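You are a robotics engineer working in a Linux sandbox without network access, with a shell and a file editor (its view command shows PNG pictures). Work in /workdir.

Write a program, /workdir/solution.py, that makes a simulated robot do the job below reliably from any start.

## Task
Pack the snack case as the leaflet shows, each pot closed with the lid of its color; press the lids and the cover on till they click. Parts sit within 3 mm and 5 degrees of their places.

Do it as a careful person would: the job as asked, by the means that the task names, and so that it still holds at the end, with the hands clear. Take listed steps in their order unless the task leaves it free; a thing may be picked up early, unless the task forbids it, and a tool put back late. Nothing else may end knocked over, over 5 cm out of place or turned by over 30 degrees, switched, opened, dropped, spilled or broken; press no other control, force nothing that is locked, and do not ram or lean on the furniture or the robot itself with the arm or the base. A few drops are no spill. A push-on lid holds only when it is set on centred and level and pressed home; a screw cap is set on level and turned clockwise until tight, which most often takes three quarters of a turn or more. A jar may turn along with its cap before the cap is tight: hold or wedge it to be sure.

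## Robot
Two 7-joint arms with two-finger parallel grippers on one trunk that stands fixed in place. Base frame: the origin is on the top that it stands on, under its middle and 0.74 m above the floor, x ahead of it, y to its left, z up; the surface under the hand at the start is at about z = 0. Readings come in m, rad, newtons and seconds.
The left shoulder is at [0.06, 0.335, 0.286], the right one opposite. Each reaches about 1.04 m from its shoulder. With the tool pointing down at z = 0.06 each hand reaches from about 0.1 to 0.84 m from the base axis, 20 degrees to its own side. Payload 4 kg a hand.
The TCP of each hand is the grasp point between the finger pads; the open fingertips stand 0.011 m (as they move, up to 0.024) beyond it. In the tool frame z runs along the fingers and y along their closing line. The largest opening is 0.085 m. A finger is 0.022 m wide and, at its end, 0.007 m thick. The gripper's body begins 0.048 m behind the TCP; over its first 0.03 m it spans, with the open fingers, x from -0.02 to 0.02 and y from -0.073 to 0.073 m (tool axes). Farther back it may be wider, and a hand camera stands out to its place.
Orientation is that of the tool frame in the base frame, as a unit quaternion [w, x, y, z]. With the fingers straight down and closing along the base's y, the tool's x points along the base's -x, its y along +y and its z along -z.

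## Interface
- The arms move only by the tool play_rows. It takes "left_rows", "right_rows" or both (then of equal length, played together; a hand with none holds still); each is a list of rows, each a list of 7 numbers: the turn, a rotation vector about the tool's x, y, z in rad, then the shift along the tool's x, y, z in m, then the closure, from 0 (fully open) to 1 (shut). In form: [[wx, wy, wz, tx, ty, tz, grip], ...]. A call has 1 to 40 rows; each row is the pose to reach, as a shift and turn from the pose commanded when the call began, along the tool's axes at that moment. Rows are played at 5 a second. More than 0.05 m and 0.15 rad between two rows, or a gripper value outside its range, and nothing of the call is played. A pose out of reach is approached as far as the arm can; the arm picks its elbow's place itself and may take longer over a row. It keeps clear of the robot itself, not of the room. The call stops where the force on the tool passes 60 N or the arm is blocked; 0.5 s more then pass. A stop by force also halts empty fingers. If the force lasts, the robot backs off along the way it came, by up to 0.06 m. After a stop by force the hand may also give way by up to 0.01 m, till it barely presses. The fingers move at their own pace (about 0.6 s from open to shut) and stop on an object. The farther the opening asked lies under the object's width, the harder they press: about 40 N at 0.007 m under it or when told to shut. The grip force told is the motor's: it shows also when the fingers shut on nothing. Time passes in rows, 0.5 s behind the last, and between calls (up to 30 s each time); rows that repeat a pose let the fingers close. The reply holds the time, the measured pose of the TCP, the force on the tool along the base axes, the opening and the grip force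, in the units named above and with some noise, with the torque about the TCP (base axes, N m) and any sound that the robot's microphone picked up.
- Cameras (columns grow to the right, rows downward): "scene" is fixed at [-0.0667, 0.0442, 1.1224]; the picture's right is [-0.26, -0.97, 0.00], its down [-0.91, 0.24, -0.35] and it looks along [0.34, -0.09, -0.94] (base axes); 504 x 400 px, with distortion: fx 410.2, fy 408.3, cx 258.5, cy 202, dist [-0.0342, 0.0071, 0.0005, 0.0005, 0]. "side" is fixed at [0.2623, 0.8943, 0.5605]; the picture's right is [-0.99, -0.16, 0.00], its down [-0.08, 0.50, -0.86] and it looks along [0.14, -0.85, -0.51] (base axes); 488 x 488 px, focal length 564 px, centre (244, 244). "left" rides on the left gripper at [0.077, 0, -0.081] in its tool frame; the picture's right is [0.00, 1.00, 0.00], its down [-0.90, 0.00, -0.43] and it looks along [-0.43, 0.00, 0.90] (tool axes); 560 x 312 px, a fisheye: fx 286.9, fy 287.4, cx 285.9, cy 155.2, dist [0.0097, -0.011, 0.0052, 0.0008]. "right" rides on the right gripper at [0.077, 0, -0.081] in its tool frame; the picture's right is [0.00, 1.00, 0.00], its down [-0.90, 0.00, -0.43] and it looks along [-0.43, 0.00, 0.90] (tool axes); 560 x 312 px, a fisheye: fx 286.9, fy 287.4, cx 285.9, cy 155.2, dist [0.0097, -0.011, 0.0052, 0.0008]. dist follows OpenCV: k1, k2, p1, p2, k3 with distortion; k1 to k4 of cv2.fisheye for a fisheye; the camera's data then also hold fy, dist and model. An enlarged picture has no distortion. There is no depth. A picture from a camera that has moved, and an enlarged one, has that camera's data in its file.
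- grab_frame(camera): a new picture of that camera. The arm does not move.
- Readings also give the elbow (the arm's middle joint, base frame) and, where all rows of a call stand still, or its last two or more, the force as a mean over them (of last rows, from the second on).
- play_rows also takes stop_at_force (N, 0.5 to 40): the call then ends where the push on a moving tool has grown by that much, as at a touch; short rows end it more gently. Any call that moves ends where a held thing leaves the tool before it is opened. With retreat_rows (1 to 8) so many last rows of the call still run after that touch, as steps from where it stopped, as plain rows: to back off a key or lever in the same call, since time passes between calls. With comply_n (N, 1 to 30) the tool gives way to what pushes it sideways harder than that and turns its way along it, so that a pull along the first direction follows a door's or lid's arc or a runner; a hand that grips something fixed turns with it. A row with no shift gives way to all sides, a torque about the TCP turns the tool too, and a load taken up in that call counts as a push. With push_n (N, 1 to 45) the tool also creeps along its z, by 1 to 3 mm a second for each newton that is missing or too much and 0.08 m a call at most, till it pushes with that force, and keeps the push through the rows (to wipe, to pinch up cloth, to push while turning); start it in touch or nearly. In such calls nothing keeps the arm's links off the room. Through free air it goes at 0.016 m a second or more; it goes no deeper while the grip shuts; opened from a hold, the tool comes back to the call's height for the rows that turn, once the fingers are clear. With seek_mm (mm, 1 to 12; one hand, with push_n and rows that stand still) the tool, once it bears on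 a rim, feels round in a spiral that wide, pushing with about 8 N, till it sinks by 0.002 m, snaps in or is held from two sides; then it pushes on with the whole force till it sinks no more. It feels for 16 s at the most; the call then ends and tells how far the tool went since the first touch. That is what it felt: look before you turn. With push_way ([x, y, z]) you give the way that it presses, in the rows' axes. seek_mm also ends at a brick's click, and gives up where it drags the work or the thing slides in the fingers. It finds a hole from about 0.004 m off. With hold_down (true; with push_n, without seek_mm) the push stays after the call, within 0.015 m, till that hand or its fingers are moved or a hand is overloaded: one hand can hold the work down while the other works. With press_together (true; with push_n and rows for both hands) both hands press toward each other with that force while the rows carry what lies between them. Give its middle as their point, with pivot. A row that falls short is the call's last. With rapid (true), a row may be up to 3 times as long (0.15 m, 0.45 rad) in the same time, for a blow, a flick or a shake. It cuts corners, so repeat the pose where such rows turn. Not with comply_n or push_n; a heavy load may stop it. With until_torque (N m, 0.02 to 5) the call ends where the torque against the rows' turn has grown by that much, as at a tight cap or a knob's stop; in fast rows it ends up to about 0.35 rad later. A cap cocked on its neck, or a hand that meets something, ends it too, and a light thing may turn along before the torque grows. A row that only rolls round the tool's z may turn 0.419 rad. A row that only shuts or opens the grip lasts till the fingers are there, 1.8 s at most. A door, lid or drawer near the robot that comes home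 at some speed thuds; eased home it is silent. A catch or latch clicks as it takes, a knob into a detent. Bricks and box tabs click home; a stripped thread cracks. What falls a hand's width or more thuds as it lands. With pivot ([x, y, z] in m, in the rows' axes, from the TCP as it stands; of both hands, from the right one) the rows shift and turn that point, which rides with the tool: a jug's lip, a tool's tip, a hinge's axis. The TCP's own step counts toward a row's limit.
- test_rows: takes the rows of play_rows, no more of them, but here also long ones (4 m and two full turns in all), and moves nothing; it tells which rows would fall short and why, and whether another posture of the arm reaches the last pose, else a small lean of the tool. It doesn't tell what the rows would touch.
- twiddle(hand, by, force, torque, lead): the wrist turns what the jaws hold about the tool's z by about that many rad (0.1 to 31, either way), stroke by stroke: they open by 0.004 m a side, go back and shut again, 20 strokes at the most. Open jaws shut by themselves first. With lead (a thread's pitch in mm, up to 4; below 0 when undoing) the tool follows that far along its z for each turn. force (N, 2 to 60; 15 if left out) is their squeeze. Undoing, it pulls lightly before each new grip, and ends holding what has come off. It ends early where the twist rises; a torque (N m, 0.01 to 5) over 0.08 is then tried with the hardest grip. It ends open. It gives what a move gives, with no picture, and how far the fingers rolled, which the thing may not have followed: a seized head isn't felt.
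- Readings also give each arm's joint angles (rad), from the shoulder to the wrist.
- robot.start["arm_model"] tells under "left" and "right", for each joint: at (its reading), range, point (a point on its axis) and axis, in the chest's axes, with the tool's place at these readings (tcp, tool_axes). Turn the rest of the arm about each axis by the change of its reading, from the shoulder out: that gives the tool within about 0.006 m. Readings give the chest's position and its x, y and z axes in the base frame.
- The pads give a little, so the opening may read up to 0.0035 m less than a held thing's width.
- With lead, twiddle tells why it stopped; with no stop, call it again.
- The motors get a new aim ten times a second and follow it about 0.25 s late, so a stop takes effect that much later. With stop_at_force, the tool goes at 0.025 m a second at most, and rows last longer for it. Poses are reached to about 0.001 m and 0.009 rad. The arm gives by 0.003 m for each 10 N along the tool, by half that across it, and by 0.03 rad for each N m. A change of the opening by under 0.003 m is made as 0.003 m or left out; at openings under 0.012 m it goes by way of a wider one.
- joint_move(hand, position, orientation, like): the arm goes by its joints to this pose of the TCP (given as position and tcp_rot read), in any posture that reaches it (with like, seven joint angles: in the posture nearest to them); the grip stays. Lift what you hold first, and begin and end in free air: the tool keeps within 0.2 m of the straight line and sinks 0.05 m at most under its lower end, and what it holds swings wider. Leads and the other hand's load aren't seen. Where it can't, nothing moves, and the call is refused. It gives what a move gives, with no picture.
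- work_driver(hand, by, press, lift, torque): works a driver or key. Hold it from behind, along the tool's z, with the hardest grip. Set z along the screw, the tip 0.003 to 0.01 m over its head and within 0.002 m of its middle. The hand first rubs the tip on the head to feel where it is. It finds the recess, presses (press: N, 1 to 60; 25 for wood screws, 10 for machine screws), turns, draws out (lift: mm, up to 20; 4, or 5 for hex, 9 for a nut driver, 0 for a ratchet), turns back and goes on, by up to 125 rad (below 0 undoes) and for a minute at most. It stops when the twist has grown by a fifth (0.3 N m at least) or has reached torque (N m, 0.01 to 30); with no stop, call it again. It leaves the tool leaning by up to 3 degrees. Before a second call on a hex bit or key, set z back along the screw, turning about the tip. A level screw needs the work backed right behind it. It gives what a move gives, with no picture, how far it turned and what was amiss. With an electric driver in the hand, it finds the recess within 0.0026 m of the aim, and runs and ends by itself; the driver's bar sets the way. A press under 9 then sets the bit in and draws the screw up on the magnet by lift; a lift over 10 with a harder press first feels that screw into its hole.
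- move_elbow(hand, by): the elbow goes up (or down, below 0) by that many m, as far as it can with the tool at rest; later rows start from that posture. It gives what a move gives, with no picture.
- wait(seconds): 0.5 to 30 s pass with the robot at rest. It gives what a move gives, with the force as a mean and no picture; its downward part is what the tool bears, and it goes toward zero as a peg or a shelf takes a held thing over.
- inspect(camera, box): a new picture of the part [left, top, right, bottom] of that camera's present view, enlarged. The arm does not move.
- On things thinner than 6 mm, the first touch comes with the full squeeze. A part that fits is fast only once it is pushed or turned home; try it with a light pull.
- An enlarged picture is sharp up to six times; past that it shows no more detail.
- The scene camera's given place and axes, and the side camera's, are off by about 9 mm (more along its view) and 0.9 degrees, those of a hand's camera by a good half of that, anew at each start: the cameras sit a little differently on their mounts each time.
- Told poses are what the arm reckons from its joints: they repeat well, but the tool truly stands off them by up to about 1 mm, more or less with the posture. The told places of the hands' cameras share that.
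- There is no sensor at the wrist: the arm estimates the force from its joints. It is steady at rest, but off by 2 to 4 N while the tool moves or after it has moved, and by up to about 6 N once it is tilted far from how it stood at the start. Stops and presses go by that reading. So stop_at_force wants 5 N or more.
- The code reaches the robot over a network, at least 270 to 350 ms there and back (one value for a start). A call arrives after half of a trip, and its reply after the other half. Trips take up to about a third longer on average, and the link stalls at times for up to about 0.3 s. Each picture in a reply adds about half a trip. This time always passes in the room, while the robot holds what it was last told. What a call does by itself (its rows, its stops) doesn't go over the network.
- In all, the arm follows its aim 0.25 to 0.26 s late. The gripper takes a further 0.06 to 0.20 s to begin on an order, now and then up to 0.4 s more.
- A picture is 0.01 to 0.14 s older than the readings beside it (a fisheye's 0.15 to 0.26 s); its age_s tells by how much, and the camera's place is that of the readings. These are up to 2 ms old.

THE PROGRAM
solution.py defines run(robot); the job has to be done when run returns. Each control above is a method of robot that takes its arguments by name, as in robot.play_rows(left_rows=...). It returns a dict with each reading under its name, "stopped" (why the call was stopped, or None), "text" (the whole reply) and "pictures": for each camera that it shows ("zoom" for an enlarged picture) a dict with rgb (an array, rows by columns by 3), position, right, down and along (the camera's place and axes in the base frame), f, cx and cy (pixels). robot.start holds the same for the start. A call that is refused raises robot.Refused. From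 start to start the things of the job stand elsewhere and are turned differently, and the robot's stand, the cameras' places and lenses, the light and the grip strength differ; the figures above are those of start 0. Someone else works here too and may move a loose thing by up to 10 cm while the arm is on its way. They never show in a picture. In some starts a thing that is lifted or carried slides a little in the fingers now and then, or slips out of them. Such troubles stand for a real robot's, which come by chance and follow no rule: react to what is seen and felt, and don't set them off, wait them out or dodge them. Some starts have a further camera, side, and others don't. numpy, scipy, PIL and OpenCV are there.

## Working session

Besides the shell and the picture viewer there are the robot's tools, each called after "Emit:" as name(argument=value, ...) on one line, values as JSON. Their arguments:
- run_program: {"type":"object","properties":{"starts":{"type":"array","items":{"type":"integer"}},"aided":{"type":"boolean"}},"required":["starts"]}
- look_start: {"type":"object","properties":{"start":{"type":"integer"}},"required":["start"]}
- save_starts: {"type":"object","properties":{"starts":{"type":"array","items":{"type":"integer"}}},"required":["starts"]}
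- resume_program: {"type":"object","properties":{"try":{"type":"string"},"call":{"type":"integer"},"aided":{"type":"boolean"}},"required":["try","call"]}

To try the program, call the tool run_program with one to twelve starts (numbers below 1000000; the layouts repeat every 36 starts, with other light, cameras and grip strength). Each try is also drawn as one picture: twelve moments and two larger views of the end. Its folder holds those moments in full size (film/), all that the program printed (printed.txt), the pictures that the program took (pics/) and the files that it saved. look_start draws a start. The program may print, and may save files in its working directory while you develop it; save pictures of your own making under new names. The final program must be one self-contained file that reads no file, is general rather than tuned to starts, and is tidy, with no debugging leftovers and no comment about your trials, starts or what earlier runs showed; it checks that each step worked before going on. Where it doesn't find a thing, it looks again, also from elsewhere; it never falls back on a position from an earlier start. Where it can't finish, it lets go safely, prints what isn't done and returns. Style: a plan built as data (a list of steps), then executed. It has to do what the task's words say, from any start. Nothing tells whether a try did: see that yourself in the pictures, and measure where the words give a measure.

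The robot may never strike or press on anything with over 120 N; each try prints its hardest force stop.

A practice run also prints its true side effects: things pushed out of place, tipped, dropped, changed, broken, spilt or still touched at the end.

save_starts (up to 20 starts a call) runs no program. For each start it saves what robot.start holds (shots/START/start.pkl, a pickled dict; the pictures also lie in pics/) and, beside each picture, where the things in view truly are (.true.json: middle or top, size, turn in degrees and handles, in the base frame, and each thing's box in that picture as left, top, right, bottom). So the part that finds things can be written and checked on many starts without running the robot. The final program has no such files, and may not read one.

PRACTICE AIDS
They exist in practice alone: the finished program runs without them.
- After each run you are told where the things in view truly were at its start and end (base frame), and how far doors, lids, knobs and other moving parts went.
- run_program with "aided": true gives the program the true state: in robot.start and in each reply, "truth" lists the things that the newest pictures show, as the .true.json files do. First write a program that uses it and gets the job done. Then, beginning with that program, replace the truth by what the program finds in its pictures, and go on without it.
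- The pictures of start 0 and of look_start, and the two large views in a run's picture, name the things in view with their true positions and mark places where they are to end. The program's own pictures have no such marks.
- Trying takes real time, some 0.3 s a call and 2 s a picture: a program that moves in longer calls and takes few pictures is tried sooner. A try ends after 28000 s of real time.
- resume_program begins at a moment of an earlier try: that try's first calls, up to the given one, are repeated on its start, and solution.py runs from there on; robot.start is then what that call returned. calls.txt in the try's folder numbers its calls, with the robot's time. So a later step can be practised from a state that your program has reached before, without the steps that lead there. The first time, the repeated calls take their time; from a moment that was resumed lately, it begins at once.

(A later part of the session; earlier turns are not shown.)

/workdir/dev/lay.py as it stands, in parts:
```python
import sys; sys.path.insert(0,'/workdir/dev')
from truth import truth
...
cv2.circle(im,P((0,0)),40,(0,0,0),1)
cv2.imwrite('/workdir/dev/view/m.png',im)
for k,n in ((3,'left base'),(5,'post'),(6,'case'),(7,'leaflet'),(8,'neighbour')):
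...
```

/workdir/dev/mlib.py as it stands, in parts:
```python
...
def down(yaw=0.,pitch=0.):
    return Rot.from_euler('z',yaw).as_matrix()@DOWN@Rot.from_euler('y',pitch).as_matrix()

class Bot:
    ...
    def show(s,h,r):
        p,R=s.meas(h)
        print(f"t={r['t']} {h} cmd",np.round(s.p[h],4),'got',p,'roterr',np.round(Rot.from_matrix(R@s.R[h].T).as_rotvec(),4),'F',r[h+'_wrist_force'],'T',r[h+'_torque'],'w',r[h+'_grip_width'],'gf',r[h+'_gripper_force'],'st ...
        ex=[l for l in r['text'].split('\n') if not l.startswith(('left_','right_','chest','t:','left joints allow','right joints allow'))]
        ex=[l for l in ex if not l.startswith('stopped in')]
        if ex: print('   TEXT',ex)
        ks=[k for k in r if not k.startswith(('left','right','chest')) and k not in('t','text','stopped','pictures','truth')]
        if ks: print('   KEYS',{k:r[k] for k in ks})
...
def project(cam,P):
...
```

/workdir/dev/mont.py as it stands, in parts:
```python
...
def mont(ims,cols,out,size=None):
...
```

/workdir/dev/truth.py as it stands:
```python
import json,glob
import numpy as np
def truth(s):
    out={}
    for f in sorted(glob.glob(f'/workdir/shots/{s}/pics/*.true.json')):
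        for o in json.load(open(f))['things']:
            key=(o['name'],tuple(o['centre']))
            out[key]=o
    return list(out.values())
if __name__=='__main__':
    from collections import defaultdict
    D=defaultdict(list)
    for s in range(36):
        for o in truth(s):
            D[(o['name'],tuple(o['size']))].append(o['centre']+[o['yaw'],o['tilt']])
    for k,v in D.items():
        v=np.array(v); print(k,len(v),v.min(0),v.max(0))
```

```bash
cd /workdir; sed -i "s/not k.startswith(('left','right','chest'))/not k.startswith(('left','right','chest','stopped'))/" dev/mlib.py; grep floor runs/007_start0/printed.txt; cat > dev/grip.py <<'E'
import sys,json,glob; sys.path.insert(0,'/workdir/dev')
from mlib import *; from mont import mont
fs=sorted(glob.glob('/workdir/runs/007_start0/pics/*zoom.png')); ims=[]
for f,R in zip(fs,(down(-np.pi/2),down(0))):
    cam=json.load(open(f[:-3]+'json')); im=cv2.imread(f)
    u,v=np.meshgrid(np.arange(-0.12,0.12,0.0003),np.arange(0.2,-0.04,-0.0003))
    P=np.stack([0.36-u,np.full_like(u,-0.05),0.2+v],-1); uv=project(cam,P).astype(np.float32)
    o=cv2.remap(im,uv[...,0],uv[...,1],cv2.INTER_CUBIC); o=(255*(o/255.)**0.6).astype(np.uint8)
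    for k in range(-12,13,2):
        x=int((k*0.01+0.12)/0.0003); cv2.line(o,(x,0),(x,800),(0,255,255),1); cv2.putText(o,str(k*10),(x+2,12),0,0.4,(0,0,255),1)
    for k in range(-4,21,2):
        y=int((0.2-k*0.01)/0.0003); cv2.line(o,(0,y),(800,y),(0,255,255),1); cv2.putText(o,str(k*10),(2,y-2),0,0.4,(0,0,255),1)
    ims.append(o)
mont(ims,2,'/workdir/dev/view/m.png')
E
python3 dev/grip.py
```

```text
floor: tip 0.005758289027025777
```

View /workdir/dev/view/m.png

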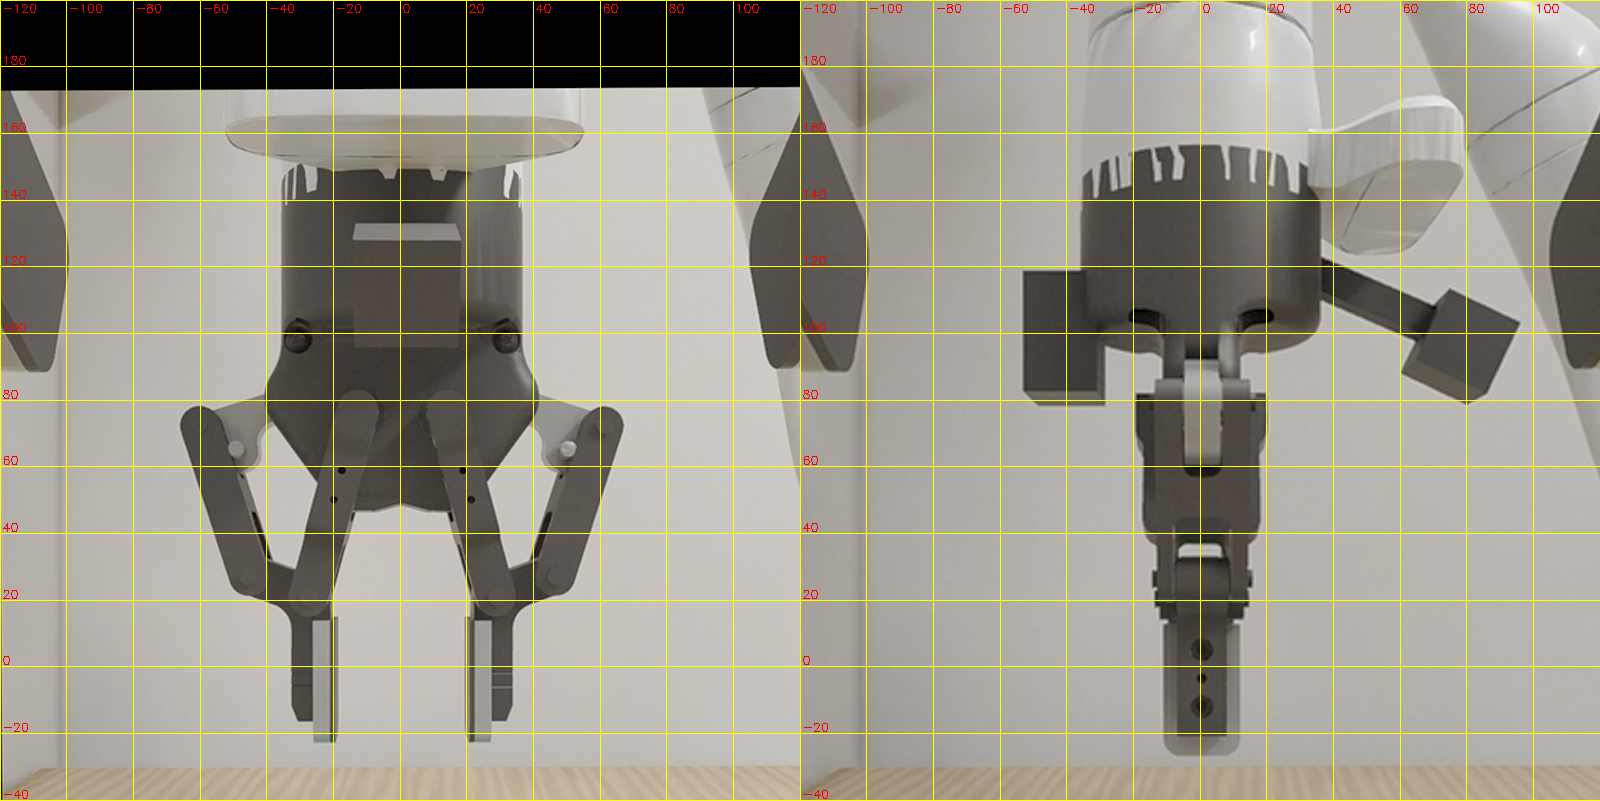

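```bash
cd /workdir; cat > dev/m2.py <<'E'
import sys,json,glob; sys.path.insert(0,'/workdir/dev')
from mlib import *; from mont import mont
im=cv2.imread('/workdir/runs/003_start0/pics/012_zoom.png'); im=cv2.rotate(im,cv2.ROTATE_180)
g=cv2.cvtColor(im,cv2.COLOR_BGR2HSV)
m=((g[...,1]>70)&(g[...,0]>60)&(g[...,0]<100))|(g[...,2]<60)
m[:150]=0;m[360:]=0;m[:,:120]=0;m[:,440:]=0
ys,xs=np.nonzero(m)
def line(sel,ax):
    pts=[]
    if ax==0:
        for y in range(185,325): x=np.nonzero(m[y])[0]; pts.append((x.min()-.5 if sel<0 else x.max()+.5,y))
    else:
        for x in range(160,390): y=np.nonzero(m[:,x])[0]; pts.append((x,y.min()-.5 if sel<0 else y.max()+.5))
    vx,vy,x0,y0=cv2.fitLine(np.float32(pts),cv2.DIST_HUBER,0,.01,.01).ravel(); return np.cross([x0,y0,1],[x0+vx,y0+vy,1])
L,R,T,B=line(-1,0),line(1,0),line(-1,1),line(1,1)
c=[np.cross(a,b) for a,b in((L,T),(R,T),(R,B),(L,B))]; c=np.float32([p[:2]/p[2] for p in c]); print(c)
k=3;H=cv2.getPerspectiveTransform(c,np.float32([[-123,-83],[123,-83],[123,83],[-123,83]])*k+np.float32([420,300]))
o=cv2.warpPerspective(im,H,(840,600),flags=cv2.INTER_CUBIC)
hs=cv2.cvtColor(o,cv2.COLOR_BGR2HSV); mm=~((hs[...,0]>70)&(hs[...,0]<95))
n,lab,st,ce=cv2.connectedComponentsWithStats(cv2.morphologyEx(mm.astype(np.uint8),cv2.MORPH_OPEN,np.ones((21,21))))
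for i in range(1,n): print((ce[i]-[420,300])/k,st[i,2:4]/k)
for x in(-80,-40,0,40,80): cv2.line(o,(420+x*k,0),(420+x*k,600),(0,0,255),1)
for y in(-40,0,40): cv2.line(o,(0,300+y*k),(840,300+y*k),(0,0,255),1)
f='/workdir/runs/006_start0/pics/026_right.png';cam=json.load(open(f[:-3]+'json')); im=cv2.imread(f)
u,v=np.meshgrid(np.arange(-0.2,0.2,0.0005),np.arange(0.28,-0.02,-0.0005))
uv=project(cam,np.stack([u,np.full_like(u,-0.02),v],-1)).astype(np.float32); p=cv2.remap(im,uv[...,0],uv[...,1],cv2.INTER_CUBIC)
for k in range(-20,21,2):
    x=int((k*0.01+0.2)/0.0005); cv2.line(p,(x,0),(x,800),(0,255,255),1); cv2.putText(p,str(k*10),(x+2,12),0,0.35,(0,0,255),1)
for k in range(0,29,2):
    y=int((0.28-k*0.01)/0.0005); cv2.line(p,(0,y),(800,y),(0,255,255),1); cv2.putText(p,str(k*10),(2,y-2),0,0.4,(0,0,255),1)
mont([o,p],2,'/workdir/dev/view/m.png')
E
python3 dev/m2.py
```

```text
[[142.8359  164.03455]
 [413.51157 162.10983]
 [405.51132 339.41788]
 [141.91013 339.38568]]
[ 5.3019274  -3.86965325] [280. 200.]
[-83.3834841  -39.25375161] [51.33333333 51.33333333]
[ 80.48354258 -39.61907543] [48.66666667 49.        ]
[ -1.33588327 -39.4912523 ] [47.66666667 44.        ]
[-1.13196662 43.13002644] [52.         52.33333333]
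[-83.71270025  43.46834588] [51.66666667 37.33333333]
[80.60209038 42.6282406 ] [56.33333333 32.33333333]
```

View /workdir/dev/view/m.png

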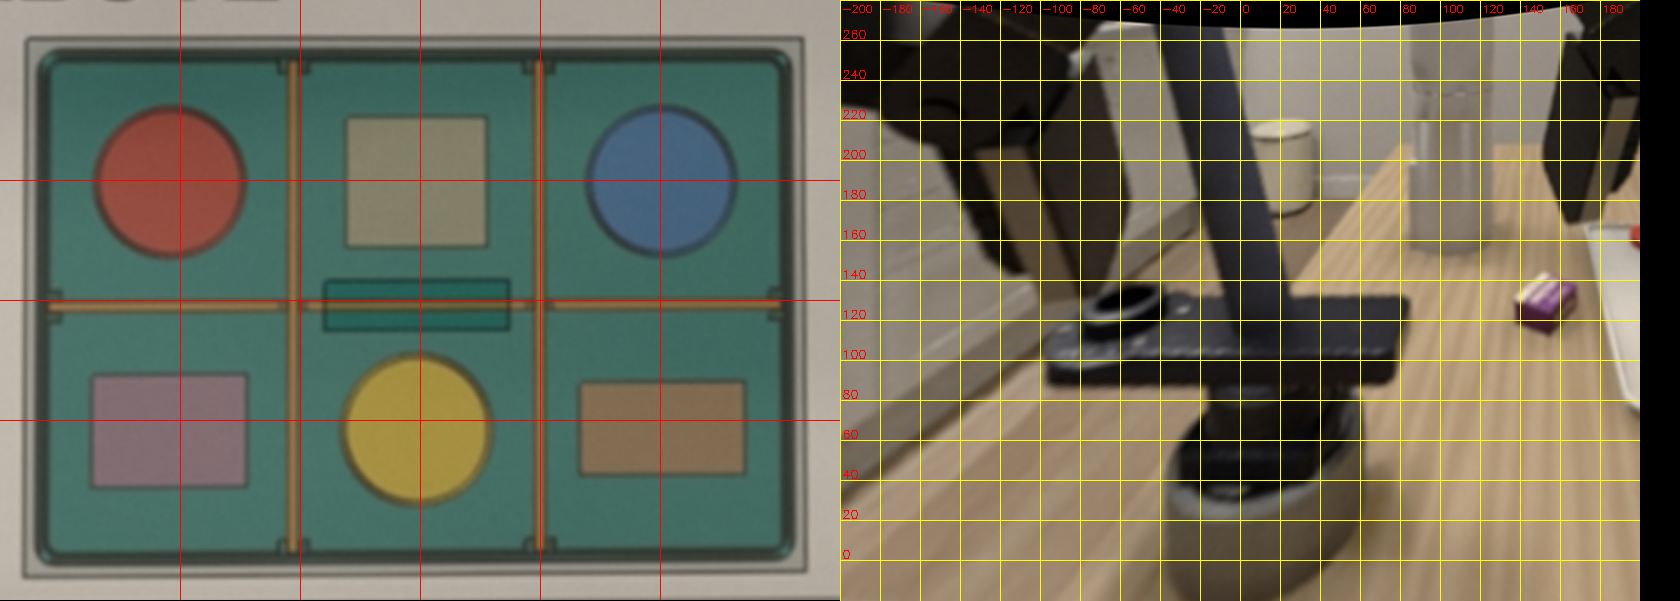

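```bash
mkdir -p /workdir/src; cd /workdir; cat > src/a_base.py <<'E'
"""Pack the snack case as its leaflet shows.

The plan is a list of steps.  For each step a part is found by its colours, measured
by fitting its outline in the hand cameras, gripped, measured again in the fingers,
set into its seat by feel, and checked in a last picture.

Poses are 4 x 4 matrices in the base frame.  A thing's origin is the middle of its
underside, with x along its long side.  Lengths are in metres, angles in radians.
"""
import itertools
import math
from dataclasses import dataclass, field

import cv2
import numpy as np
from scipy import ndimage
from scipy.spatial.transform import Rotation

# ---------------------------------------------------------------------------------
# The things and the plan
# ---------------------------------------------------------------------------------


@dataclass(frozen=True)
class Thing:
    name: str
    kind: str
    size: tuple
    colour: str


CASE = Thing("snack case", "case", (0.246, 0.166, 0.056), "teal")
TRAY = Thing("white tray", "tray", (0.28, 0.28, 0.012), "white")
LEAFLET = Thing("leaflet", "leaflet", (0.42, 0.193, 0.265), "white")
COVER = Thing("cover", "cover", (0.253, 0.173, 0.030), "teal")
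LONG_DIVIDER = Thing("long divider", "divider", (0.238, 0.003, 0.042), "orange")
SHORT_DIVIDERS = [Thing(f"{order} short divider", "divider", (0.158, 0.003, 0.042), "orange")
                  for order in ("first", "second")]
POTS = {colour: Thing(f"{colour} pot", "pot", (0.042, 0.042, 0.036), colour)
        for colour in ("blue", "yellow", "red")}
LIDS = {colour: Thing(f"{colour} lid", "lid", (0.049, 0.049, 0.011), colour) for colour in POTS}
OAT_BITE = Thing("oat bite pack", "pack", (0.054, 0.030, 0.020), "brown")
CRACKERS = Thing("cracker pack", "pack", (0.046, 0.042, 0.030), "green")
RAISINS = Thing("raisin box", "pack", (0.050, 0.036, 0.022), "purple")
DIVIDERS = [LONG_DIVIDER, *SHORT_DIVIDERS]
SMALL_THINGS = [*POTS.values(), *LIDS.values(), OAT_BITE, CRACKERS, RAISINS]

FLOOR = 0.006        # inside of the case
TRAY_FLOOR = 0.005
RACK_FLOOR = 0.009
CELL = 0.08
LID_SEAT = 0.027     # underside of a closed lid over the underside of its pot
COVER_SEAT = 0.048   # underside of the closed cover over the underside of the case
HANDLE = (0.060, 0.016, 0.018)


@dataclass(frozen=True)
class Step:
    """Put a thing on its support: x runs to the robot's right, y away from the label."""
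    thing: Thing
    support: Thing
    seat: tuple
    turn: float = 0.0
    clicks: bool = False


PLAN = [
    Step(LONG_DIVIDER, CASE, (0, 0, FLOOR)),
    Step(SHORT_DIVIDERS[0], CASE, (-CELL / 2, 0, FLOOR), math.pi / 2),
    Step(SHORT_DIVIDERS[1], CASE, (CELL / 2, 0, FLOOR), math.pi / 2),
    Step(POTS["blue"], CASE, (CELL, CELL / 2, FLOOR)),
    Step(POTS["yellow"], CASE, (0, -CELL / 2, FLOOR)),
    Step(POTS["red"], CASE, (-CELL, CELL / 2, FLOOR)),
    Step(LIDS["blue"], POTS["blue"], (0, 0, LID_SEAT), clicks=True),
    Step(LIDS["yellow"], POTS["yellow"], (0, 0, LID_SEAT), clicks=True),
    Step(LIDS["red"], POTS["red"], (0, 0, LID_SEAT), clicks=True),
    Step(OAT_BITE, CASE, (CELL, -CELL / 2, FLOOR)),
    Step(CRACKERS, CASE, (0, CELL / 2, FLOOR)),
    Step(RAISINS, CASE, (-CELL, -CELL / 2, FLOOR)),
    Step(COVER, CASE, (0, 0, COVER_SEAT), clicks=True),
]


class Setback(Exception):
    """A move or a check went wrong; the step may be tried again."""


# ---------------------------------------------------------------------------------
# Poses
# ---------------------------------------------------------------------------------

UP = np.array([0.0, 0.0, 1.0])


def pose(position=(0, 0, 0), turn=(0, 0, 0)):
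    """A pose from a position and a rotation vector."""
    matrix = np.eye(4)
    matrix[:3, :3] = cv2.Rodrigues(np.asarray(turn, float))[0]
    matrix[:3, 3] = position
    return matrix


def upright(position, yaw=0.0):
    return pose(position, (0, 0, yaw))


def tool_pose(position, yaw=0.0, lean=0.0):
    """Fingers down, the camera trailing the heading `yaw`; a lean over 0 raises the camera."""
    return upright(position, yaw) @ pose(turn=(0, math.pi + lean, 0))


def tool_angles(tool):
    """The yaw and lean of a tool pose."""
    return math.atan2(-tool[0, 1], tool[1, 1]), math.atan2(tool[2, 0], -tool[2, 2])


def shifted(matrix, shift):
    return pose(shift) @ matrix


def inverse(matrix):
    return np.linalg.inv(matrix)


def apply(matrix, points):
    """Points moved by a pose, or by each of a stack of poses."""
    return np.asarray(points) @ np.swapaxes(matrix[..., :3, :3], -1, -2) + matrix[..., None, :3, 3]


def yaw_of(matrix):
    return math.atan2(matrix[1, 0], matrix[0, 0])


def tilt_of(matrix):
    return math.acos(np.clip(matrix[2, 2], -1, 1))


def turn_of(matrix):
    return Rotation.from_matrix(matrix[:3, :3]).as_rotvec()


def wrap(angle, period=2 * math.pi):
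    return (angle + period / 2) % period - period / 2


def distance(one, other):
    """The level distance between two poses."""
    return float(np.linalg.norm(one[:2, 3] - other[:2, 3]))


def unit(vectors):
    return vectors / np.maximum(np.linalg.norm(vectors, axis=-1, keepdims=True), 1e-12)


E
cat > src/c_arm.py <<'E'
# ---------------------------------------------------------------------------------
# Clearance and reach
# ---------------------------------------------------------------------------------

FULL_OPENING = 0.085
PAD_HALF_WIDTH = 0.011
UPPER_ARM, FOREARM, WRIST_TO_TCP = 0.4208, 0.3143, 0.3095
SHOULDERS = {"left": np.array([0.06, 0.335, 0.286]), "right": np.array([0.06, -0.335, 0.286])}


def prism(x=0.0, y=0.0, half=(0.0, 0.0), radius=0.0, top=0.0, slope=0.0):
    """An upright solid with rounded corners; its top may rise along its y."""
    return [x, y, 0.0, *half, radius, top, slope]


ROBOT_SOLIDS = [
    prism(radius=0.045, top=0.05),
    prism(-0.008, 0, (0.082, 0.020), 0.004, 0.106),
    prism(-0.06, 0, (0.06, 0.0), 0.018, 0.33, 0.0),
    prism(0.06, 0.335, radius=0.048, top=0.35),
    prism(0.06, -0.335, radius=0.048, top=0.35),
]


def solids_of(thing, where):
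    """The prisms that a thing fills, in the base frame."""
    half_x, half_y, height = thing.size[0] / 2, thing.size[1] / 2, thing.size[2]
    if thing.kind in ("case", "tray"):
        wall = 0.0015 if thing.kind == "case" else 0.003
        solids = [prism(0, side * (half_y - wall), (half_x, wall), top=height) for side in (-1, 1)]
        solids += [prism(side * (half_x - wall), 0, (wall, half_y), top=height) for side in (-1, 1)]
    elif thing.kind == "leaflet":
        solids = [prism(half=(half_x, half_y), top=height / 2 + 0.004, slope=height / half_y / 2),
                  prism(0, half_y + 0.5, (2.0, 0.5), top=2.0)]
    elif thing.kind == "cover":
        solids = [prism(half=(half_x, half_y), top=height - HANDLE[2]),
                  prism(half=(HANDLE[0] / 2, HANDLE[1] / 2), top=height)]
    elif thing.kind in ("pot", "lid"):
        solids = [prism(radius=half_x, top=height)]
    else:
        solids = [prism(half=(half_x, half_y), top=height)]
    solids = np.array(solids)
    level = upright(where[:3, 3], yaw_of(where))
    solids[:, :2] = apply(level, solids[:, :3])[:, :2]
    solids[:, 2] = yaw_of(where)
    solids[:, 6] += where[2, 3]
    return solids


def clearance(balls, tools, solids):
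    """For each tool pose, the least gap between its balls (x, y, z, radius) and the solids."""
    points = apply(np.asarray(tools), balls[:, :3])
    gaps = np.full(len(points), 1.0)
    low, high = points.min((0, 1)) - 0.08, points.max((0, 1)) + 0.08
    for x, y, yaw, half_x, half_y, radius, top, slope in solids:
        span = math.hypot(half_x, half_y) + radius
        if not (low[0] - span < x < high[0] + span and low[1] - span < y < high[1] + span):
            continue
        dx, dy = points[..., 0] - x, points[..., 1] - y
        along = dx * math.cos(yaw) + dy * math.sin(yaw)
        across = dy * math.cos(yaw) - dx * math.sin(yaw)
        out_x, out_y = np.abs(along) - half_x, np.abs(across) - half_y
        beside = (np.hypot(np.maximum(out_x, 0), np.maximum(out_y, 0))
                  + np.minimum(np.maximum(out_x, out_y), 0) - radius)
        above = (points[..., 2] - top - slope * across) / math.hypot(1, slope)
        gap = np.maximum(beside, above) if slope else np.where(
            (beside > 0) & (above > 0), np.hypot(beside, above), np.maximum(beside, above))
        gaps = np.minimum(gaps, (gap - balls[:, 3]).min(-1))
    return gaps


def tip_reach(opening):
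    """How far the fingertips stand beyond the TCP; they swing on a four-bar linkage."""
    return math.sqrt(0.0575 ** 2 - (0.037 - (FULL_OPENING - opening) / 2) ** 2) - 0.033


def hand_balls(opening):
    """Balls (x, y, z, radius in the tool frame) that trace the outside of a hand."""
    inner, tip = opening / 2, tip_reach(opening)
    finger = [(inner + 0.002, tip - 0.002, 0.009), (inner + 0.005, tip - 0.002, 0.009),
              (inner + 0.005, tip - 0.012, 0.009), (inner + 0.005, tip - 0.024, 0.009),
              (inner + 0.005, tip - 0.035, 0.009), (inner + 0.011, tip - 0.009, 0.005),
              (inner + 0.011, tip - 0.022, 0.005), (inner + 0.011, tip - 0.035, 0.005)]
    finger += [(inner + out, tip - 0.033 - out / 2, 0.012) for out in np.arange(0.014, 0.03, 0.003)]
    finger += [(y, z, 0.011) for y, z in np.linspace((inner + 0.03, tip - 0.052), (0.066, -0.072), 5)]
    balls = [(along * x, side * y, z, 0.002)
             for y, z, x in finger for side in (-1, 1) for along in (-1, -0.5, 0, 0.5, 1)]
    balls += [(0, side * 0.018, z, 0.022) for side in (-1, 0, 1) for z in (-0.068, -0.085)]
    balls += [(0, 0, -z, 0.044) for z in np.arange(0.125, 0.3, 0.035)] + [(0, 0, -WRIST_TO_TCP, 0.06)]
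    balls += [(-0.042, 0, -0.09, 0.022), (-0.042, 0, -0.11, 0.022), (0.078, 0, -0.095, 0.026)]
    balls += [(0.058, y, -0.15, 0.028) for y in (-0.025, 0, 0.025)]
    return np.array(balls)


def load_balls(thing, grip):
    """Balls that trace the underside of a thing held with the pose `grip` in the tool frame."""
    counts = [max(2, round(side / 0.015)) for side in thing.size[:2]]
    grid = itertools.product(*[np.linspace(-side / 2, side / 2, count)
                               for side, count in zip(thing.size, counts)], [0.0])
    points = apply(grip, np.array(list(grid)))
    return np.c_[points, np.full(len(points), 0.002)]


def posture(hand, tools):
    """The reach to spare, and the twist of the camera from facing the elbow, with the elbow up."""
    tools = np.asarray(tools)
    pointing = tools[:, :3, 2]
    wrist = tools[:, :3, 3] - WRIST_TO_TCP * pointing - SHOULDERS[hand]
    span = np.linalg.norm(wrist, axis=1)
    line = unit(wrist)
    ahead = (UPPER_ARM ** 2 - FOREARM ** 2 + span ** 2) / (2 * span)
    rise = np.sqrt(np.maximum(UPPER_ARM ** 2 - ahead ** 2, 0))
    elbow = ahead[:, None] * line + rise[:, None] * unit(UP - line[:, 2:] * line)
    forearm = unit(wrist - elbow)
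    aligned = np.sum(forearm * pointing, axis=1)
    back = unit(aligned[:, None] * pointing - forearm)
    twist = np.arctan2(np.sum(back * tools[:, :3, 1], axis=1), np.sum(back * tools[:, :3, 0], axis=1))
    bend = np.arccos(np.clip(aligned, -1, 1))
    outward = -np.sum(back[:, :2] * unit(wrist[:, :2]), axis=1)
    spare = np.min([span - 0.248, 0.728 - span, np.linalg.norm(wrist[:, :2], axis=1) - 0.12,
                    (bend - 0.25) / 4, (2.0 - bend) / 4, outward / 4], axis=0)
    return spare, twist % (2 * math.pi)


# ---------------------------------------------------------------------------------
# Moving the arms
# ---------------------------------------------------------------------------------

DEAD_TWIST = 0.12    # the last joint's ends lie this near to a twist of 0 and of a full turn
TRAVEL_GAP = 0.008


class Arm:
    """One arm: its readings, and checked moves of its tool."""

    def __init__(self, robot, hand):
        self.robot, self.hand = robot, hand
        self.reply = robot.start
        self.opening = min(self.width, FULL_OPENING)
        self.load = None
        self.grip = None
        side = 1 if hand == "left" else -1
        self.rest = tool_pose((0.30, side * 0.60, 0.27), side * math.pi / 2)

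    def read(self, name):
        return self.reply[f"{self.hand}_{name}"]

    @property
    def tool(self):
        w, x, y, z = self.read("tcp_rot")
        return pose(self.read("position"), Rotation.from_quat([x, y, z, w]).as_rotvec())

    @property
    def width(self):
        return self.read("grip_width")

    @property
    def twist(self):
        """The twist as `posture` has it, on the turn that the last joint is on."""
        joint = self.read("joint angles")[6]
        rough = math.pi - joint if self.hand == "left" else math.pi + joint
        return rough + wrap(posture(self.hand, [self.tool])[1][0] - rough)

    def rows(self, tools):
        relative = inverse(self.tool) @ np.asarray(tools)
        closure = float(np.clip(1 - self.opening / FULL_OPENING, 0, 1))
        return {f"{self.hand}_rows": [[*turn_of(row).tolist(), *row[:3, 3].tolist(), closure]
                                      for row in relative]}

    def play(self, tools, **options):
        """Play tool poses as rows, 40 to a call; tells whether all of them were played."""
        for first in range(0, len(tools), 40):
            self.reply = self.robot.play_rows(**self.rows(tools[first:first + 40]), **options)
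            if self.reply["stopped"] or "out of reach" in self.reply["text"]:
                return False
        return True

    def can_follow(self, path):
        """Ask the robot whether it could follow a path from where it is."""
        rows = paced([self.tool, *path], 0.06, 0.35)
        picks = np.unique(np.linspace(0, len(rows) - 1, 40).round().astype(int))
        try:
            reply = self.robot.test_rows(**self.rows([rows[index] for index in picks]))
        except self.robot.Refused:
            return False
        return "fall short" not in reply["text"]

    def routes(self, start, twist, goal, solids, balls):
        """Clear paths in reach, the shortest first, each with the twist that it ends on."""
        (yaw, lean), (goal_yaw, goal_lean) = tool_angles(start), tool_angles(goal)
        end_twist = posture(self.hand, [goal])[1][0]
        heading = [math.atan2(*(apply(end, [[0, 0, -WRIST_TO_TCP]])[0] - SHOULDERS[self.hand])[1::-1])
                   for end in (start, goal)]
        rough = end_twist - twist + heading[1] - heading[0]
        turn = rough + wrap(goal_yaw - yaw - rough)
        chord = goal[:3, 3] - start[:3, 3]
        aside = unit(np.cross(chord, UP)) if distance(start, goal) > 0.01 else np.array([1.0, 0, 0])
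        top = max(start[2, 3], goal[2, 3])
        shapes = sorted(itertools.product((0, 0.05, 0.11, 0.18), (0, 0.06, -0.06, 0.13, -0.13, 0.22, -0.22)),
                        key=lambda shape: 2 * shape[0] + abs(shape[1]))
        need = min(TRAVEL_GAP, clearance(balls, [start, goal], solids).min() - 0.001)
        least = min(0.0, posture(self.hand, [start])[0][0] - 0.002)
        for (lift, bulge), level in itertools.product(shapes, (False, True)):
            if lift and not level:
                continue
            ends = [end[:3, 3] + level * UP * (top + lift - end[2, 3]) for end in (start, goal)]
            path = [tool_pose(ends[0] + share * (ends[1] - ends[0]) + aside * bulge * math.sin(math.pi * share),
                              yaw + share * turn, lean + share * (goal_lean - lean))
                    for share in np.linspace(0, 1, 21)] + [goal]
            spare, twists = posture(self.hand, [start, *path])
            twists = np.unwrap(twists)
            twists += twist - twists[0]
            inside = max(math.pi - DEAD_TWIST, abs(twist - math.pi) + 0.1)
            if (spare.min() >= least and np.abs(twists - math.pi).max() <= inside
                    and clearance(balls, path, solids).min() >= need):
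                yield path, twists[-1]

    def balls(self):
        balls = hand_balls(max(self.opening, self.width))
        return balls if self.load is None else np.vstack([balls, load_balls(self.load, self.grip)])

    def route(self, goal, solids, then=()):
        """A path to the goal that the robot confirms, with the poses `then` after it; or None."""
        for path, _ in itertools.islice(self.routes(self.tool, self.twist, goal, solids, self.balls()), 4):
            if self.can_follow([*path, *then]):
                return path
        return None

    def follow(self, path):
        step, turn = (0.045, 0.14) if self.load is None else (0.03, 0.12)
        if not self.play(paced([self.tool, *path], step, turn, eased=True) + [path[-1]]):
            raise Setback(f"the {self.hand} arm was held up on its way")

    def travel(self, goal, solids):
        path = self.route(goal, solids)
        if path is None:
            raise Setback(f"the {self.hand} arm has no clear way")
        self.follow(path)

    def glide(self, goal, step=0.02, **options):
        """Go straight to the goal; tells whether the tool got there."""
        return self.play(paced([self.tool, goal], step, 0.1), **options)

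    def settle(self, goal):
        """Take up what the joints left of the way to the goal."""
        for _ in range(3):
            error = inverse(self.tool) @ goal
            if np.linalg.norm(error[:3, 3]) < 0.0003 and np.linalg.norm(turn_of(error)) < 0.003:
                break
            self.play(paced([self.tool, goal], 0.01, 0.05) + [goal])

    def set_opening(self, opening):
        self.opening = opening
        self.play([self.tool] * 2)


def paced(path, step, turn, eased=False):
    """Rows along a path that lie at most `step` and `turn` apart."""
    path = np.asarray(path)
    turns = Rotation.from_matrix(np.swapaxes(path[:-1, :3, :3], 1, 2) @ path[1:, :3, :3]).as_rotvec()
    shifts = np.diff(path[:, :3, 3], axis=0)
    efforts = np.maximum(np.linalg.norm(shifts, axis=1) / step, np.linalg.norm(turns, axis=1) / turn)
    marks = np.r_[0, np.cumsum(efforts + 1e-9)]
    paces = np.ones(math.ceil(marks[-1]))
    if eased:
        paces = np.r_[0.3, 0.7, paces[1:], 0.7, 0.3]
    rows = []
    for mark in np.cumsum(paces) / paces.sum() * marks[-1]:
        leg = min(np.searchsorted(marks, mark) - 1, len(shifts) - 1)
        share = (mark - marks[leg]) / (marks[leg + 1] - marks[leg])
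        rows.append(shifted(path[leg] @ pose(turn=turns[leg] * share), shifts[leg] * share))
    return rows


E
cat > src/d_grasp.py <<'E'
# ---------------------------------------------------------------------------------
# Choosing a grip
# ---------------------------------------------------------------------------------

HOVER = 0.075        # a hand looks at a thing from this far over its grip
CARRY_HEIGHT = 0.072  # of a carried thing's underside
LEANS = (0.0, 0.17, -0.17, 0.35, -0.35, 0.52, -0.52, 0.65, 0.8)


@dataclass(frozen=True)
class Style:
    """How a kind of thing is taken."""
    depths: tuple       # heights of the fingertips over its underside, the best first
    gap: float          # open on each side of it
    squeeze: float      # opening asked under its width
    lean_cost: float


STYLES = {
    "divider": Style((0.020,), 0.008, 0.008, 1.0),
    "pot": Style((0.018, 0.022), 0.004, 0.003, 4.0),
    "lid": Style((0.0015,), 0.004, 0.004, 8.0),
    "pack": Style((0.008, 0.010, 0.012, 0.014), 0.004, 0.003, 4.0),
    "cover": Style((0.014,), 0.008, 0.008, 8.0),
}
RELEASE_GAP = 0.002


@dataclass
class Grasp:
    hand: str
    grip: np.ndarray    # the thing's pose in the tool frame
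    seat: np.ndarray    # the pose that the thing is to be brought to
    cost: float


def grip_width(thing):
    return HANDLE[1] if thing.kind == "cover" else thing.size[1]


def grip_shapes(thing):
    """The ways to hold a thing: its poses in the tool frame, each with a cost."""
    style, width = STYLES[thing.kind], grip_width(thing)
    yaws = np.arange(24) * math.pi / 12 if thing.kind in ("pot", "lid") else (0, math.pi)
    shifts = {0.0: 0.0}
    if thing.kind == "divider":
        shifts = {shift: 12 * abs(shift) for shift in np.arange(-6, 7) * 0.01}
    depths = list(style.depths)
    if thing.kind == "pack" and thing.size[2] > 0.025:
        depths = [depth + 0.004 for depth in depths]
    for yaw, lean, shift, (rank, depth) in itertools.product(yaws, LEANS, shifts, enumerate(depths)):
        overlap = thing.size[2] - depth
        low_corner = (math.copysign(PAD_HALF_WIDTH, -lean) if lean else 0, 0, tip_reach(width))
        bite = min(PAD_HALF_WIDTH * math.cos(lean), 0.3 * overlap / max(abs(math.tan(lean)), 1e-9))
        corner_x = math.copysign(bite, lean) if lean else 0
        tool = upright((shift, 0, depth), yaw) @ tool_pose((corner_x, 0, 0), 0, lean) @ pose(-np.array(low_corner))
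        yield inverse(tool), style.lean_cost * abs(lean) + 0.5 * (lean < 0) + shifts[shift] + 0.15 * rank


def ease(hand, tools, balls, solids):
    """What it costs a hand to work at these poses; infinite where it cannot."""
    tools = np.asarray(tools)
    spare, twist = posture(hand, tools)
    spare = np.minimum(spare, posture(hand, shifted(tools, UP * HOVER))[0])
    from_end = math.pi - np.abs(twist - math.pi)
    costs = np.full(len(tools), np.inf)
    able = (spare > 0.003) & (from_end > DEAD_TWIST + 0.08)
    if able.any():
        gap = clearance(balls, tools[able], solids)
        body_gap = clearance(balls, tools[able], ROBOT_SOLIDS)
        cost = (400 * np.maximum(0.004 - gap, 0) + 20 * np.maximum(0.02 - gap, 0)
                + 60 * np.maximum(0.025 - body_gap, 0) + 30 * np.maximum(0.025 - spare[able], 0)
                + np.maximum(0.7 - from_end[able], 0))
        costs[able] = np.where((gap > 0.0005) & (body_gap > 0.003), cost, np.inf)
    return costs


def grasps(thing, where, seats, solids):
    """All ways for either hand to bring a thing to one of the seats, the best first."""
    grips, shape_costs = map(np.array, zip(*grip_shapes(thing)))
    width = grip_width(thing)
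    taking, leaving = (hand_balls(width + 2 * gap) for gap in (STYLES[thing.kind].gap, RELEASE_GAP))
    found = []
    for hand in SHOULDERS:
        costs = shape_costs + ease(hand, where @ inverse(grips), taking, solids)
        able = np.flatnonzero(np.isfinite(costs))
        if len(able) == 0:
            continue
        setting = np.array([ease(hand, seat @ inverse(grips[able]), leaving, solids) + cost
                            for seat, cost in seats])
        for index, best, cost in zip(able, setting.argmin(0), setting.min(0)):
            if np.isfinite(cost):
                found.append(Grasp(hand, grips[index], seats[best][0], costs[index] + cost))
    return sorted(found, key=lambda grasp: grasp.cost)


def equal_seats(thing, seat):
    """The poses that count as a seat, each with a cost."""
    if thing.kind in ("pot", "lid"):
        return [(seat @ upright((0, 0, 0), turn), 0.0) for turn in np.arange(24) * math.pi / 12]
    return [(seat, 0.0), (seat @ upright((0, 0, 0), math.pi), 0.3 * (thing.kind == "pack"))]


E
cat > dev/tw.py <<'E'
TRUE_NAMES={'snack case':CASE,'leaflet':LEAFLET,'snack case cover':COVER,'long divider':LONG_DIVIDER,'raisin box':RAISINS,'mini cracker pack':CRACKERS,'oat bite pack':OAT_BITE}
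for _c in POTS: TRUE_NAMES[f'{_c} dip pot']=POTS[_c]; TRUE_NAMES[f'{_c} dip pot lid']=LIDS[_c]
def true_pose(o,th): return upright([*o['centre'][:2],o['centre'][2]-th.size[2]/2],math.radians(o['yaw']))
def true_world(T):
    W={}
    for o in T:
        th=TRUE_NAMES.get(o['name'])
        if o['name']=='white tray' and o['size'][1]<0.3: th=TRAY
        if th: W[th]=true_pose(o,th)
    sh=sorted([o for o in T if o['name']=='short divider'],key=lambda o:-o['centre'][0])
    for th,o in zip(SHORT_DIVIDERS,sh): W[th]=true_pose(o,th)
    if TRAY not in W and POTS['red'] in W: W[TRAY]=shifted(W[POTS['red']],[0,0,-0.005])
    return W
E
cat > dev/t_plan.py <<'E'
import sys,time; sys.path.insert(0,'/workdir/dev')
exec(''.join(open(f'/workdir/{f}').read() for f in('src/a_base.py','src/c_arm.py','src/d_grasp.py','dev/tw.py')))
from truth import truth
for s in range(36):
    W=true_world(truth(s)); out=[]; t=time.time()
    if LEAFLET not in W: W[LEAFLET]=upright([0.635,W[CASE][1,3],0],-np.pi/2)
    for st in PLAN:
        th=st.thing; seat=W[st.support]@upright(st.seat,st.turn)
        sol=np.vstack([solids_of(k,v) for k,v in W.items() if k is not th and (k is not st.support or k is CASE)])
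        G=grasps(th,W[th],equal_seats(th,seat),sol)
        if G:
            g=G[0]; tool=W[th]@inverse(g.grip); out.append(f"{g.hand[0]}{tool_angles(tool)[1]:+.1f}/{g.cost:.1f}")
        else: out.append('  NONE   ')
        W[th]=seat
    print(f'{s:2d}',' '.join(o.replace('+0.0','    ').replace('-0.0','    ') for o in out),f'{time.time()-t:.0f}s')
E
python3 dev/t_plan.py
```

```text
 0 r+0.2/0.3 l+0.2/0.6 l+0.2/0.6 l    /0.2 r    /0.2 r    /0.2 l    /0.3 l    /0.3 r    /0.4 l    /0.6 l    /1.2 r    /0.8 r    /0.1 4s
 1 r+0.2/0.3 l+0.2/0.7 l+0.2/0.6 r    /0.2 l    /0.2 l    /0.2 l    /0.3 r    /0.3 r    /0.3 r    /1.0 l    /1.1 l    /0.8 r    /0.1 5s
 2 l+0.2/0.3 l    /0.5 l    /0.4 l    /0.3 l    /0.2 r    /0.2   NONE    l    /0.3 r    /1.0 l    /0.6 l    /1.5 l    /1.0 r    /0.1 4s
 3 l+0.2/0.3 l    /0.5 l    /0.4 l    /0.5 r    /0.2 r    /0.2 r    /0.3 r+0.5/6.1 l+0.2/1.6 l    /0.8 l    /2.6 l    /1.0 r    /0.1 4s
 4 r+0.2/0.3 l+0.3/0.8 l+0.2/0.7 l    /0.2 l    /0.2 r    /0.2 r    /0.3 r    /0.4 l    /0.3 l-0.2/1.9 l    /1.3 l    /0.8 r    /0.1 5s
 5 l    /0.1 l    /0.5 l    /0.4 r    /0.2 l    /0.3 r    /0.6 r    /0.3 r    /0.3 r    /1.3 r    /0.7 l    /1.3 l    /1.1 r    /0.1 3s
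 6 l    /0.1 l    /0.5 l    /0.4 l    /0.7 r    /0.2 r    /0.6 l    /0.3 l    /0.3 r+0.3/4.4 l    /0.8 r-0.2/2.7 l    /0.9 r    /0.1 3s
 7 r+0.2/0.3 l+0.2/0.6 l+0.2/0.6 l    /0.4 l    /0.2 r    /0.2 r    /0.3 l    /0.3 r    /0.3 l    /0.8 l    /1.4 l+0.2/1.8 r    /0.1 5s
 8 l    /0.1 l    /0.5 l+0.2/0.7 r    /0.5 l    /0.4 r    /0.2 r    /0.3 r    /0.3 l    /0.3 l    /0.8 r    /1.7 l    /0.8 r    /0.4 3s
 9 l    /0.1 l    /0.5 l    /0.4 l    /0.2 l    /0.2 r    /0.6 r    /1.2 r    /0.3 l    /0.3 l    /0.6 r    /1.1 r    /0.8 r    /0.1 4s
10 r+0.2/0.5 l+0.2/0.7 l+0.2/0.6 r    /0.2 r    /0.2 r    /0.2 r    /0.5 r    /0.4 l    /0.3 l    /0.8 l-0.2/2.3 l    /0.9 r    /0.1 4s
11 l+0.2/0.3 l    /0.6 l    /0.4 r    /0.2 l    /0.2 r    /0.2 r+0.2/1.7 l    /0.3 r    /0.3 l-0.4/3.0 r    /1.1 r    /2.0 r    /0.1 4s
12 r+0.2/0.3 l+0.2/0.7 l+0.2/0.6 l    /0.7 l    /0.2 r    /0.2 l    /1.0 l    /0.4 l    /0.3 l    /0.7 l    /1.1 l    /0.8 r    /0.1 4s
13 r+0.2/0.3 l+0.2/0.6 l+0.2/0.6 l    /0.2 r    /0.2 r    /0.2 l    /0.5 l    /0.3 l+0.2/2.0 l    /0.6 l    /1.4 r    /0.8 r    /0.1 4s
14 l+0.2/0.3 l    /0.5 l+0.3/1.8 r    /0.2 r    /0.2 r    /0.2 l    /0.8 r    /0.6 l    /0.4 r    /2.1 r    /1.1 l    /1.0 r    /0.5 3s
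15 r+0.2/0.4 l+0.2/0.7 l+0.2/0.6 l    /0.2 r    /0.3 r    /0.2 l    /1.6 r    /0.3 r    /0.3 l    /1.1 r    /1.1 l    /0.8 r    /0.1 4s
16 r+0.2/0.3 l+0.2/0.7 l+0.2/0.6 l+0.2/1.0 r    /0.2 r    /0.2 l    /0.3 l    /0.3 r    /0.5 r    /0.6 l    /1.2 l    /0.8 r    /0.1 4s
17 l+0.2/0.3 l    /0.5 l+0.3/0.9 r-0.2/1.9 r    /0.2 r    /0.2 r    /0.3 r+0.3/4.1 l-0.2/2.7 l    /0.9 l    /1.1 r    /1.5 r    /0.2 3s
18 r+0.2/0.4 l+0.3/1.0 l+0.3/0.7 r    /1.5 l    /0.2 r    /0.2 r    /0.3 r    /0.3 l    /0.6 l    /0.7 l    /1.2 r    /0.9 r    /0.1 4s
19 l+0.3/0.7 l+0.3/0.8 r-0.4/1.2 l    /0.2 l    /0.5 r    /0.2 l    /0.5 l    /0.3 r    /0.6 r+0.2/2.1 r    /1.1 l    /1.6 r    /0.2 4s
20 l+0.2/0.3 l    /0.5 l    /0.4 r    /0.2 l    /0.2 r    /0.2 r+0.2/1.9 r    /0.3 r    /0.4 l    /0.6 l    /1.5 l    /0.8 r    /0.1 4s
21 r+0.2/0.3 l+0.2/0.7 l+0.2/0.6 l    /0.2 l    /0.2 r    /0.2 l+0.2/1.8 r    /0.3 r    /0.3 l    /0.8 l    /1.1 r    /1.0 r    /0.1 5s
22 l+0.2/0.3 l    /0.5 l    /0.4 l+0.2/1.0 l    /0.2 r    /0.2 r    /0.3 r    /0.5 l    /0.3 l    /0.8 l    /1.1 l    /0.8 r    /0.1 5s
23 l+0.2/0.3 l    /0.5 l    /0.4 l    /0.8 l    /0.2 r    /0.2 l    /0.3 r    /0.3 l    /0.3 r    /0.7 l    /1.5 r    /0.9 r    /0.1 5s
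24 l+0.2/0.3 l    /0.5 r-0.5/1.9 l    /0.2 l    /0.2 r    /0.2 r    /0.3 r    /0.3 l    /0.3 r    /1.3 l    /1.7 r    /0.8 r    /0.4 4s
25 r+0.2/0.3 l+0.2/0.7 l+0.2/0.6 l    /0.2 r    /0.2 r    /0.2 l    /0.3 l    /0.3 l+0.2/1.8 r    /0.8   NONE    l    /0.9 r    /0.1 4s
26 l    /0.1 l    /0.5 l    /0.4 l    /0.2 l    /0.2 r    /0.6 r    /0.3 r    /0.3 l+0.2/1.8 l    /0.8 l    /1.1 l    /0.8 r    /0.1 4s
27 r+0.2/0.4 l+0.2/0.6 l+0.2/0.6 l    /0.2 l    /0.2 r    /0.2 l    /0.3 r    /0.3 r    /0.3 l    /1.5 l    /1.1 l    /1.6 r    /0.1 5s
28 r+0.2/0.7 l+0.3/0.8 r-0.4/1.2 r    /0.4 r    /0.8 r    /0.2 l    /0.3 r    /0.7 r    /0.3 r+0.2/1.9 r    /1.4 l    /1.1 r    /0.2 4s
29 r+0.2/0.3 l+0.2/0.7 l+0.2/0.6 l    /0.3 l    /0.2 l    /0.2 l    /0.3 r    /0.3 r    /0.3 l    /0.6 l+0.2/2.1 l    /0.9 r    /0.1 5s
30 r+0.2/0.3 l+0.2/0.7 l+0.2/0.6 r+0.2/1.4 r    /0.2 r    /0.2 l    /0.3 r    /0.7 l    /0.6 l    /0.6 r    /1.2 r    /0.9 r    /0.1 4s
31 l+0.2/0.3 l    /0.5 l+0.3/2.0 r    /0.8 l    /0.2 r    /0.2 r    /0.6 l    /0.3 l    /0.6 r    /1.2 l    /1.1 l    /0.9 r    /0.5 4s
32 r+0.2/0.4 l+0.2/0.6 l+0.2/0.6 r+0.2/2.0 l    /0.2 r    /0.2 r    /1.6 l    /0.3 l    /0.3 l    /1.3 l    /1.6 l    /1.5 r    /0.1 4s
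33 l+0.2/0.3 l    /0.5 l+0.3/1.9 r    /0.2 r    /0.2 r    /0.2 l    /0.5 r    /0.3 r+0.2/1.7 l    /0.6 r    /1.1 r    /0.8 r    /0.4 4s
34 l    /0.1 l    /0.5 l    /0.4 l    /0.2 l    /0.2 l    /0.6 r    /0.6 r+0.3/3.8 l    /0.4 l    /0.9 r    /1.3 r+0.2/2.0 l    /0.1 3s
35 r+0.2/0.3 l+0.2/0.7 l+0.2/0.6 r    /0.2 l    /0.2 l    /0.2 l    /0.3 r    /0.3 r    /0.3 l    /0.6 l    /1.1 r    /0.8 r    /0.1 5s
```

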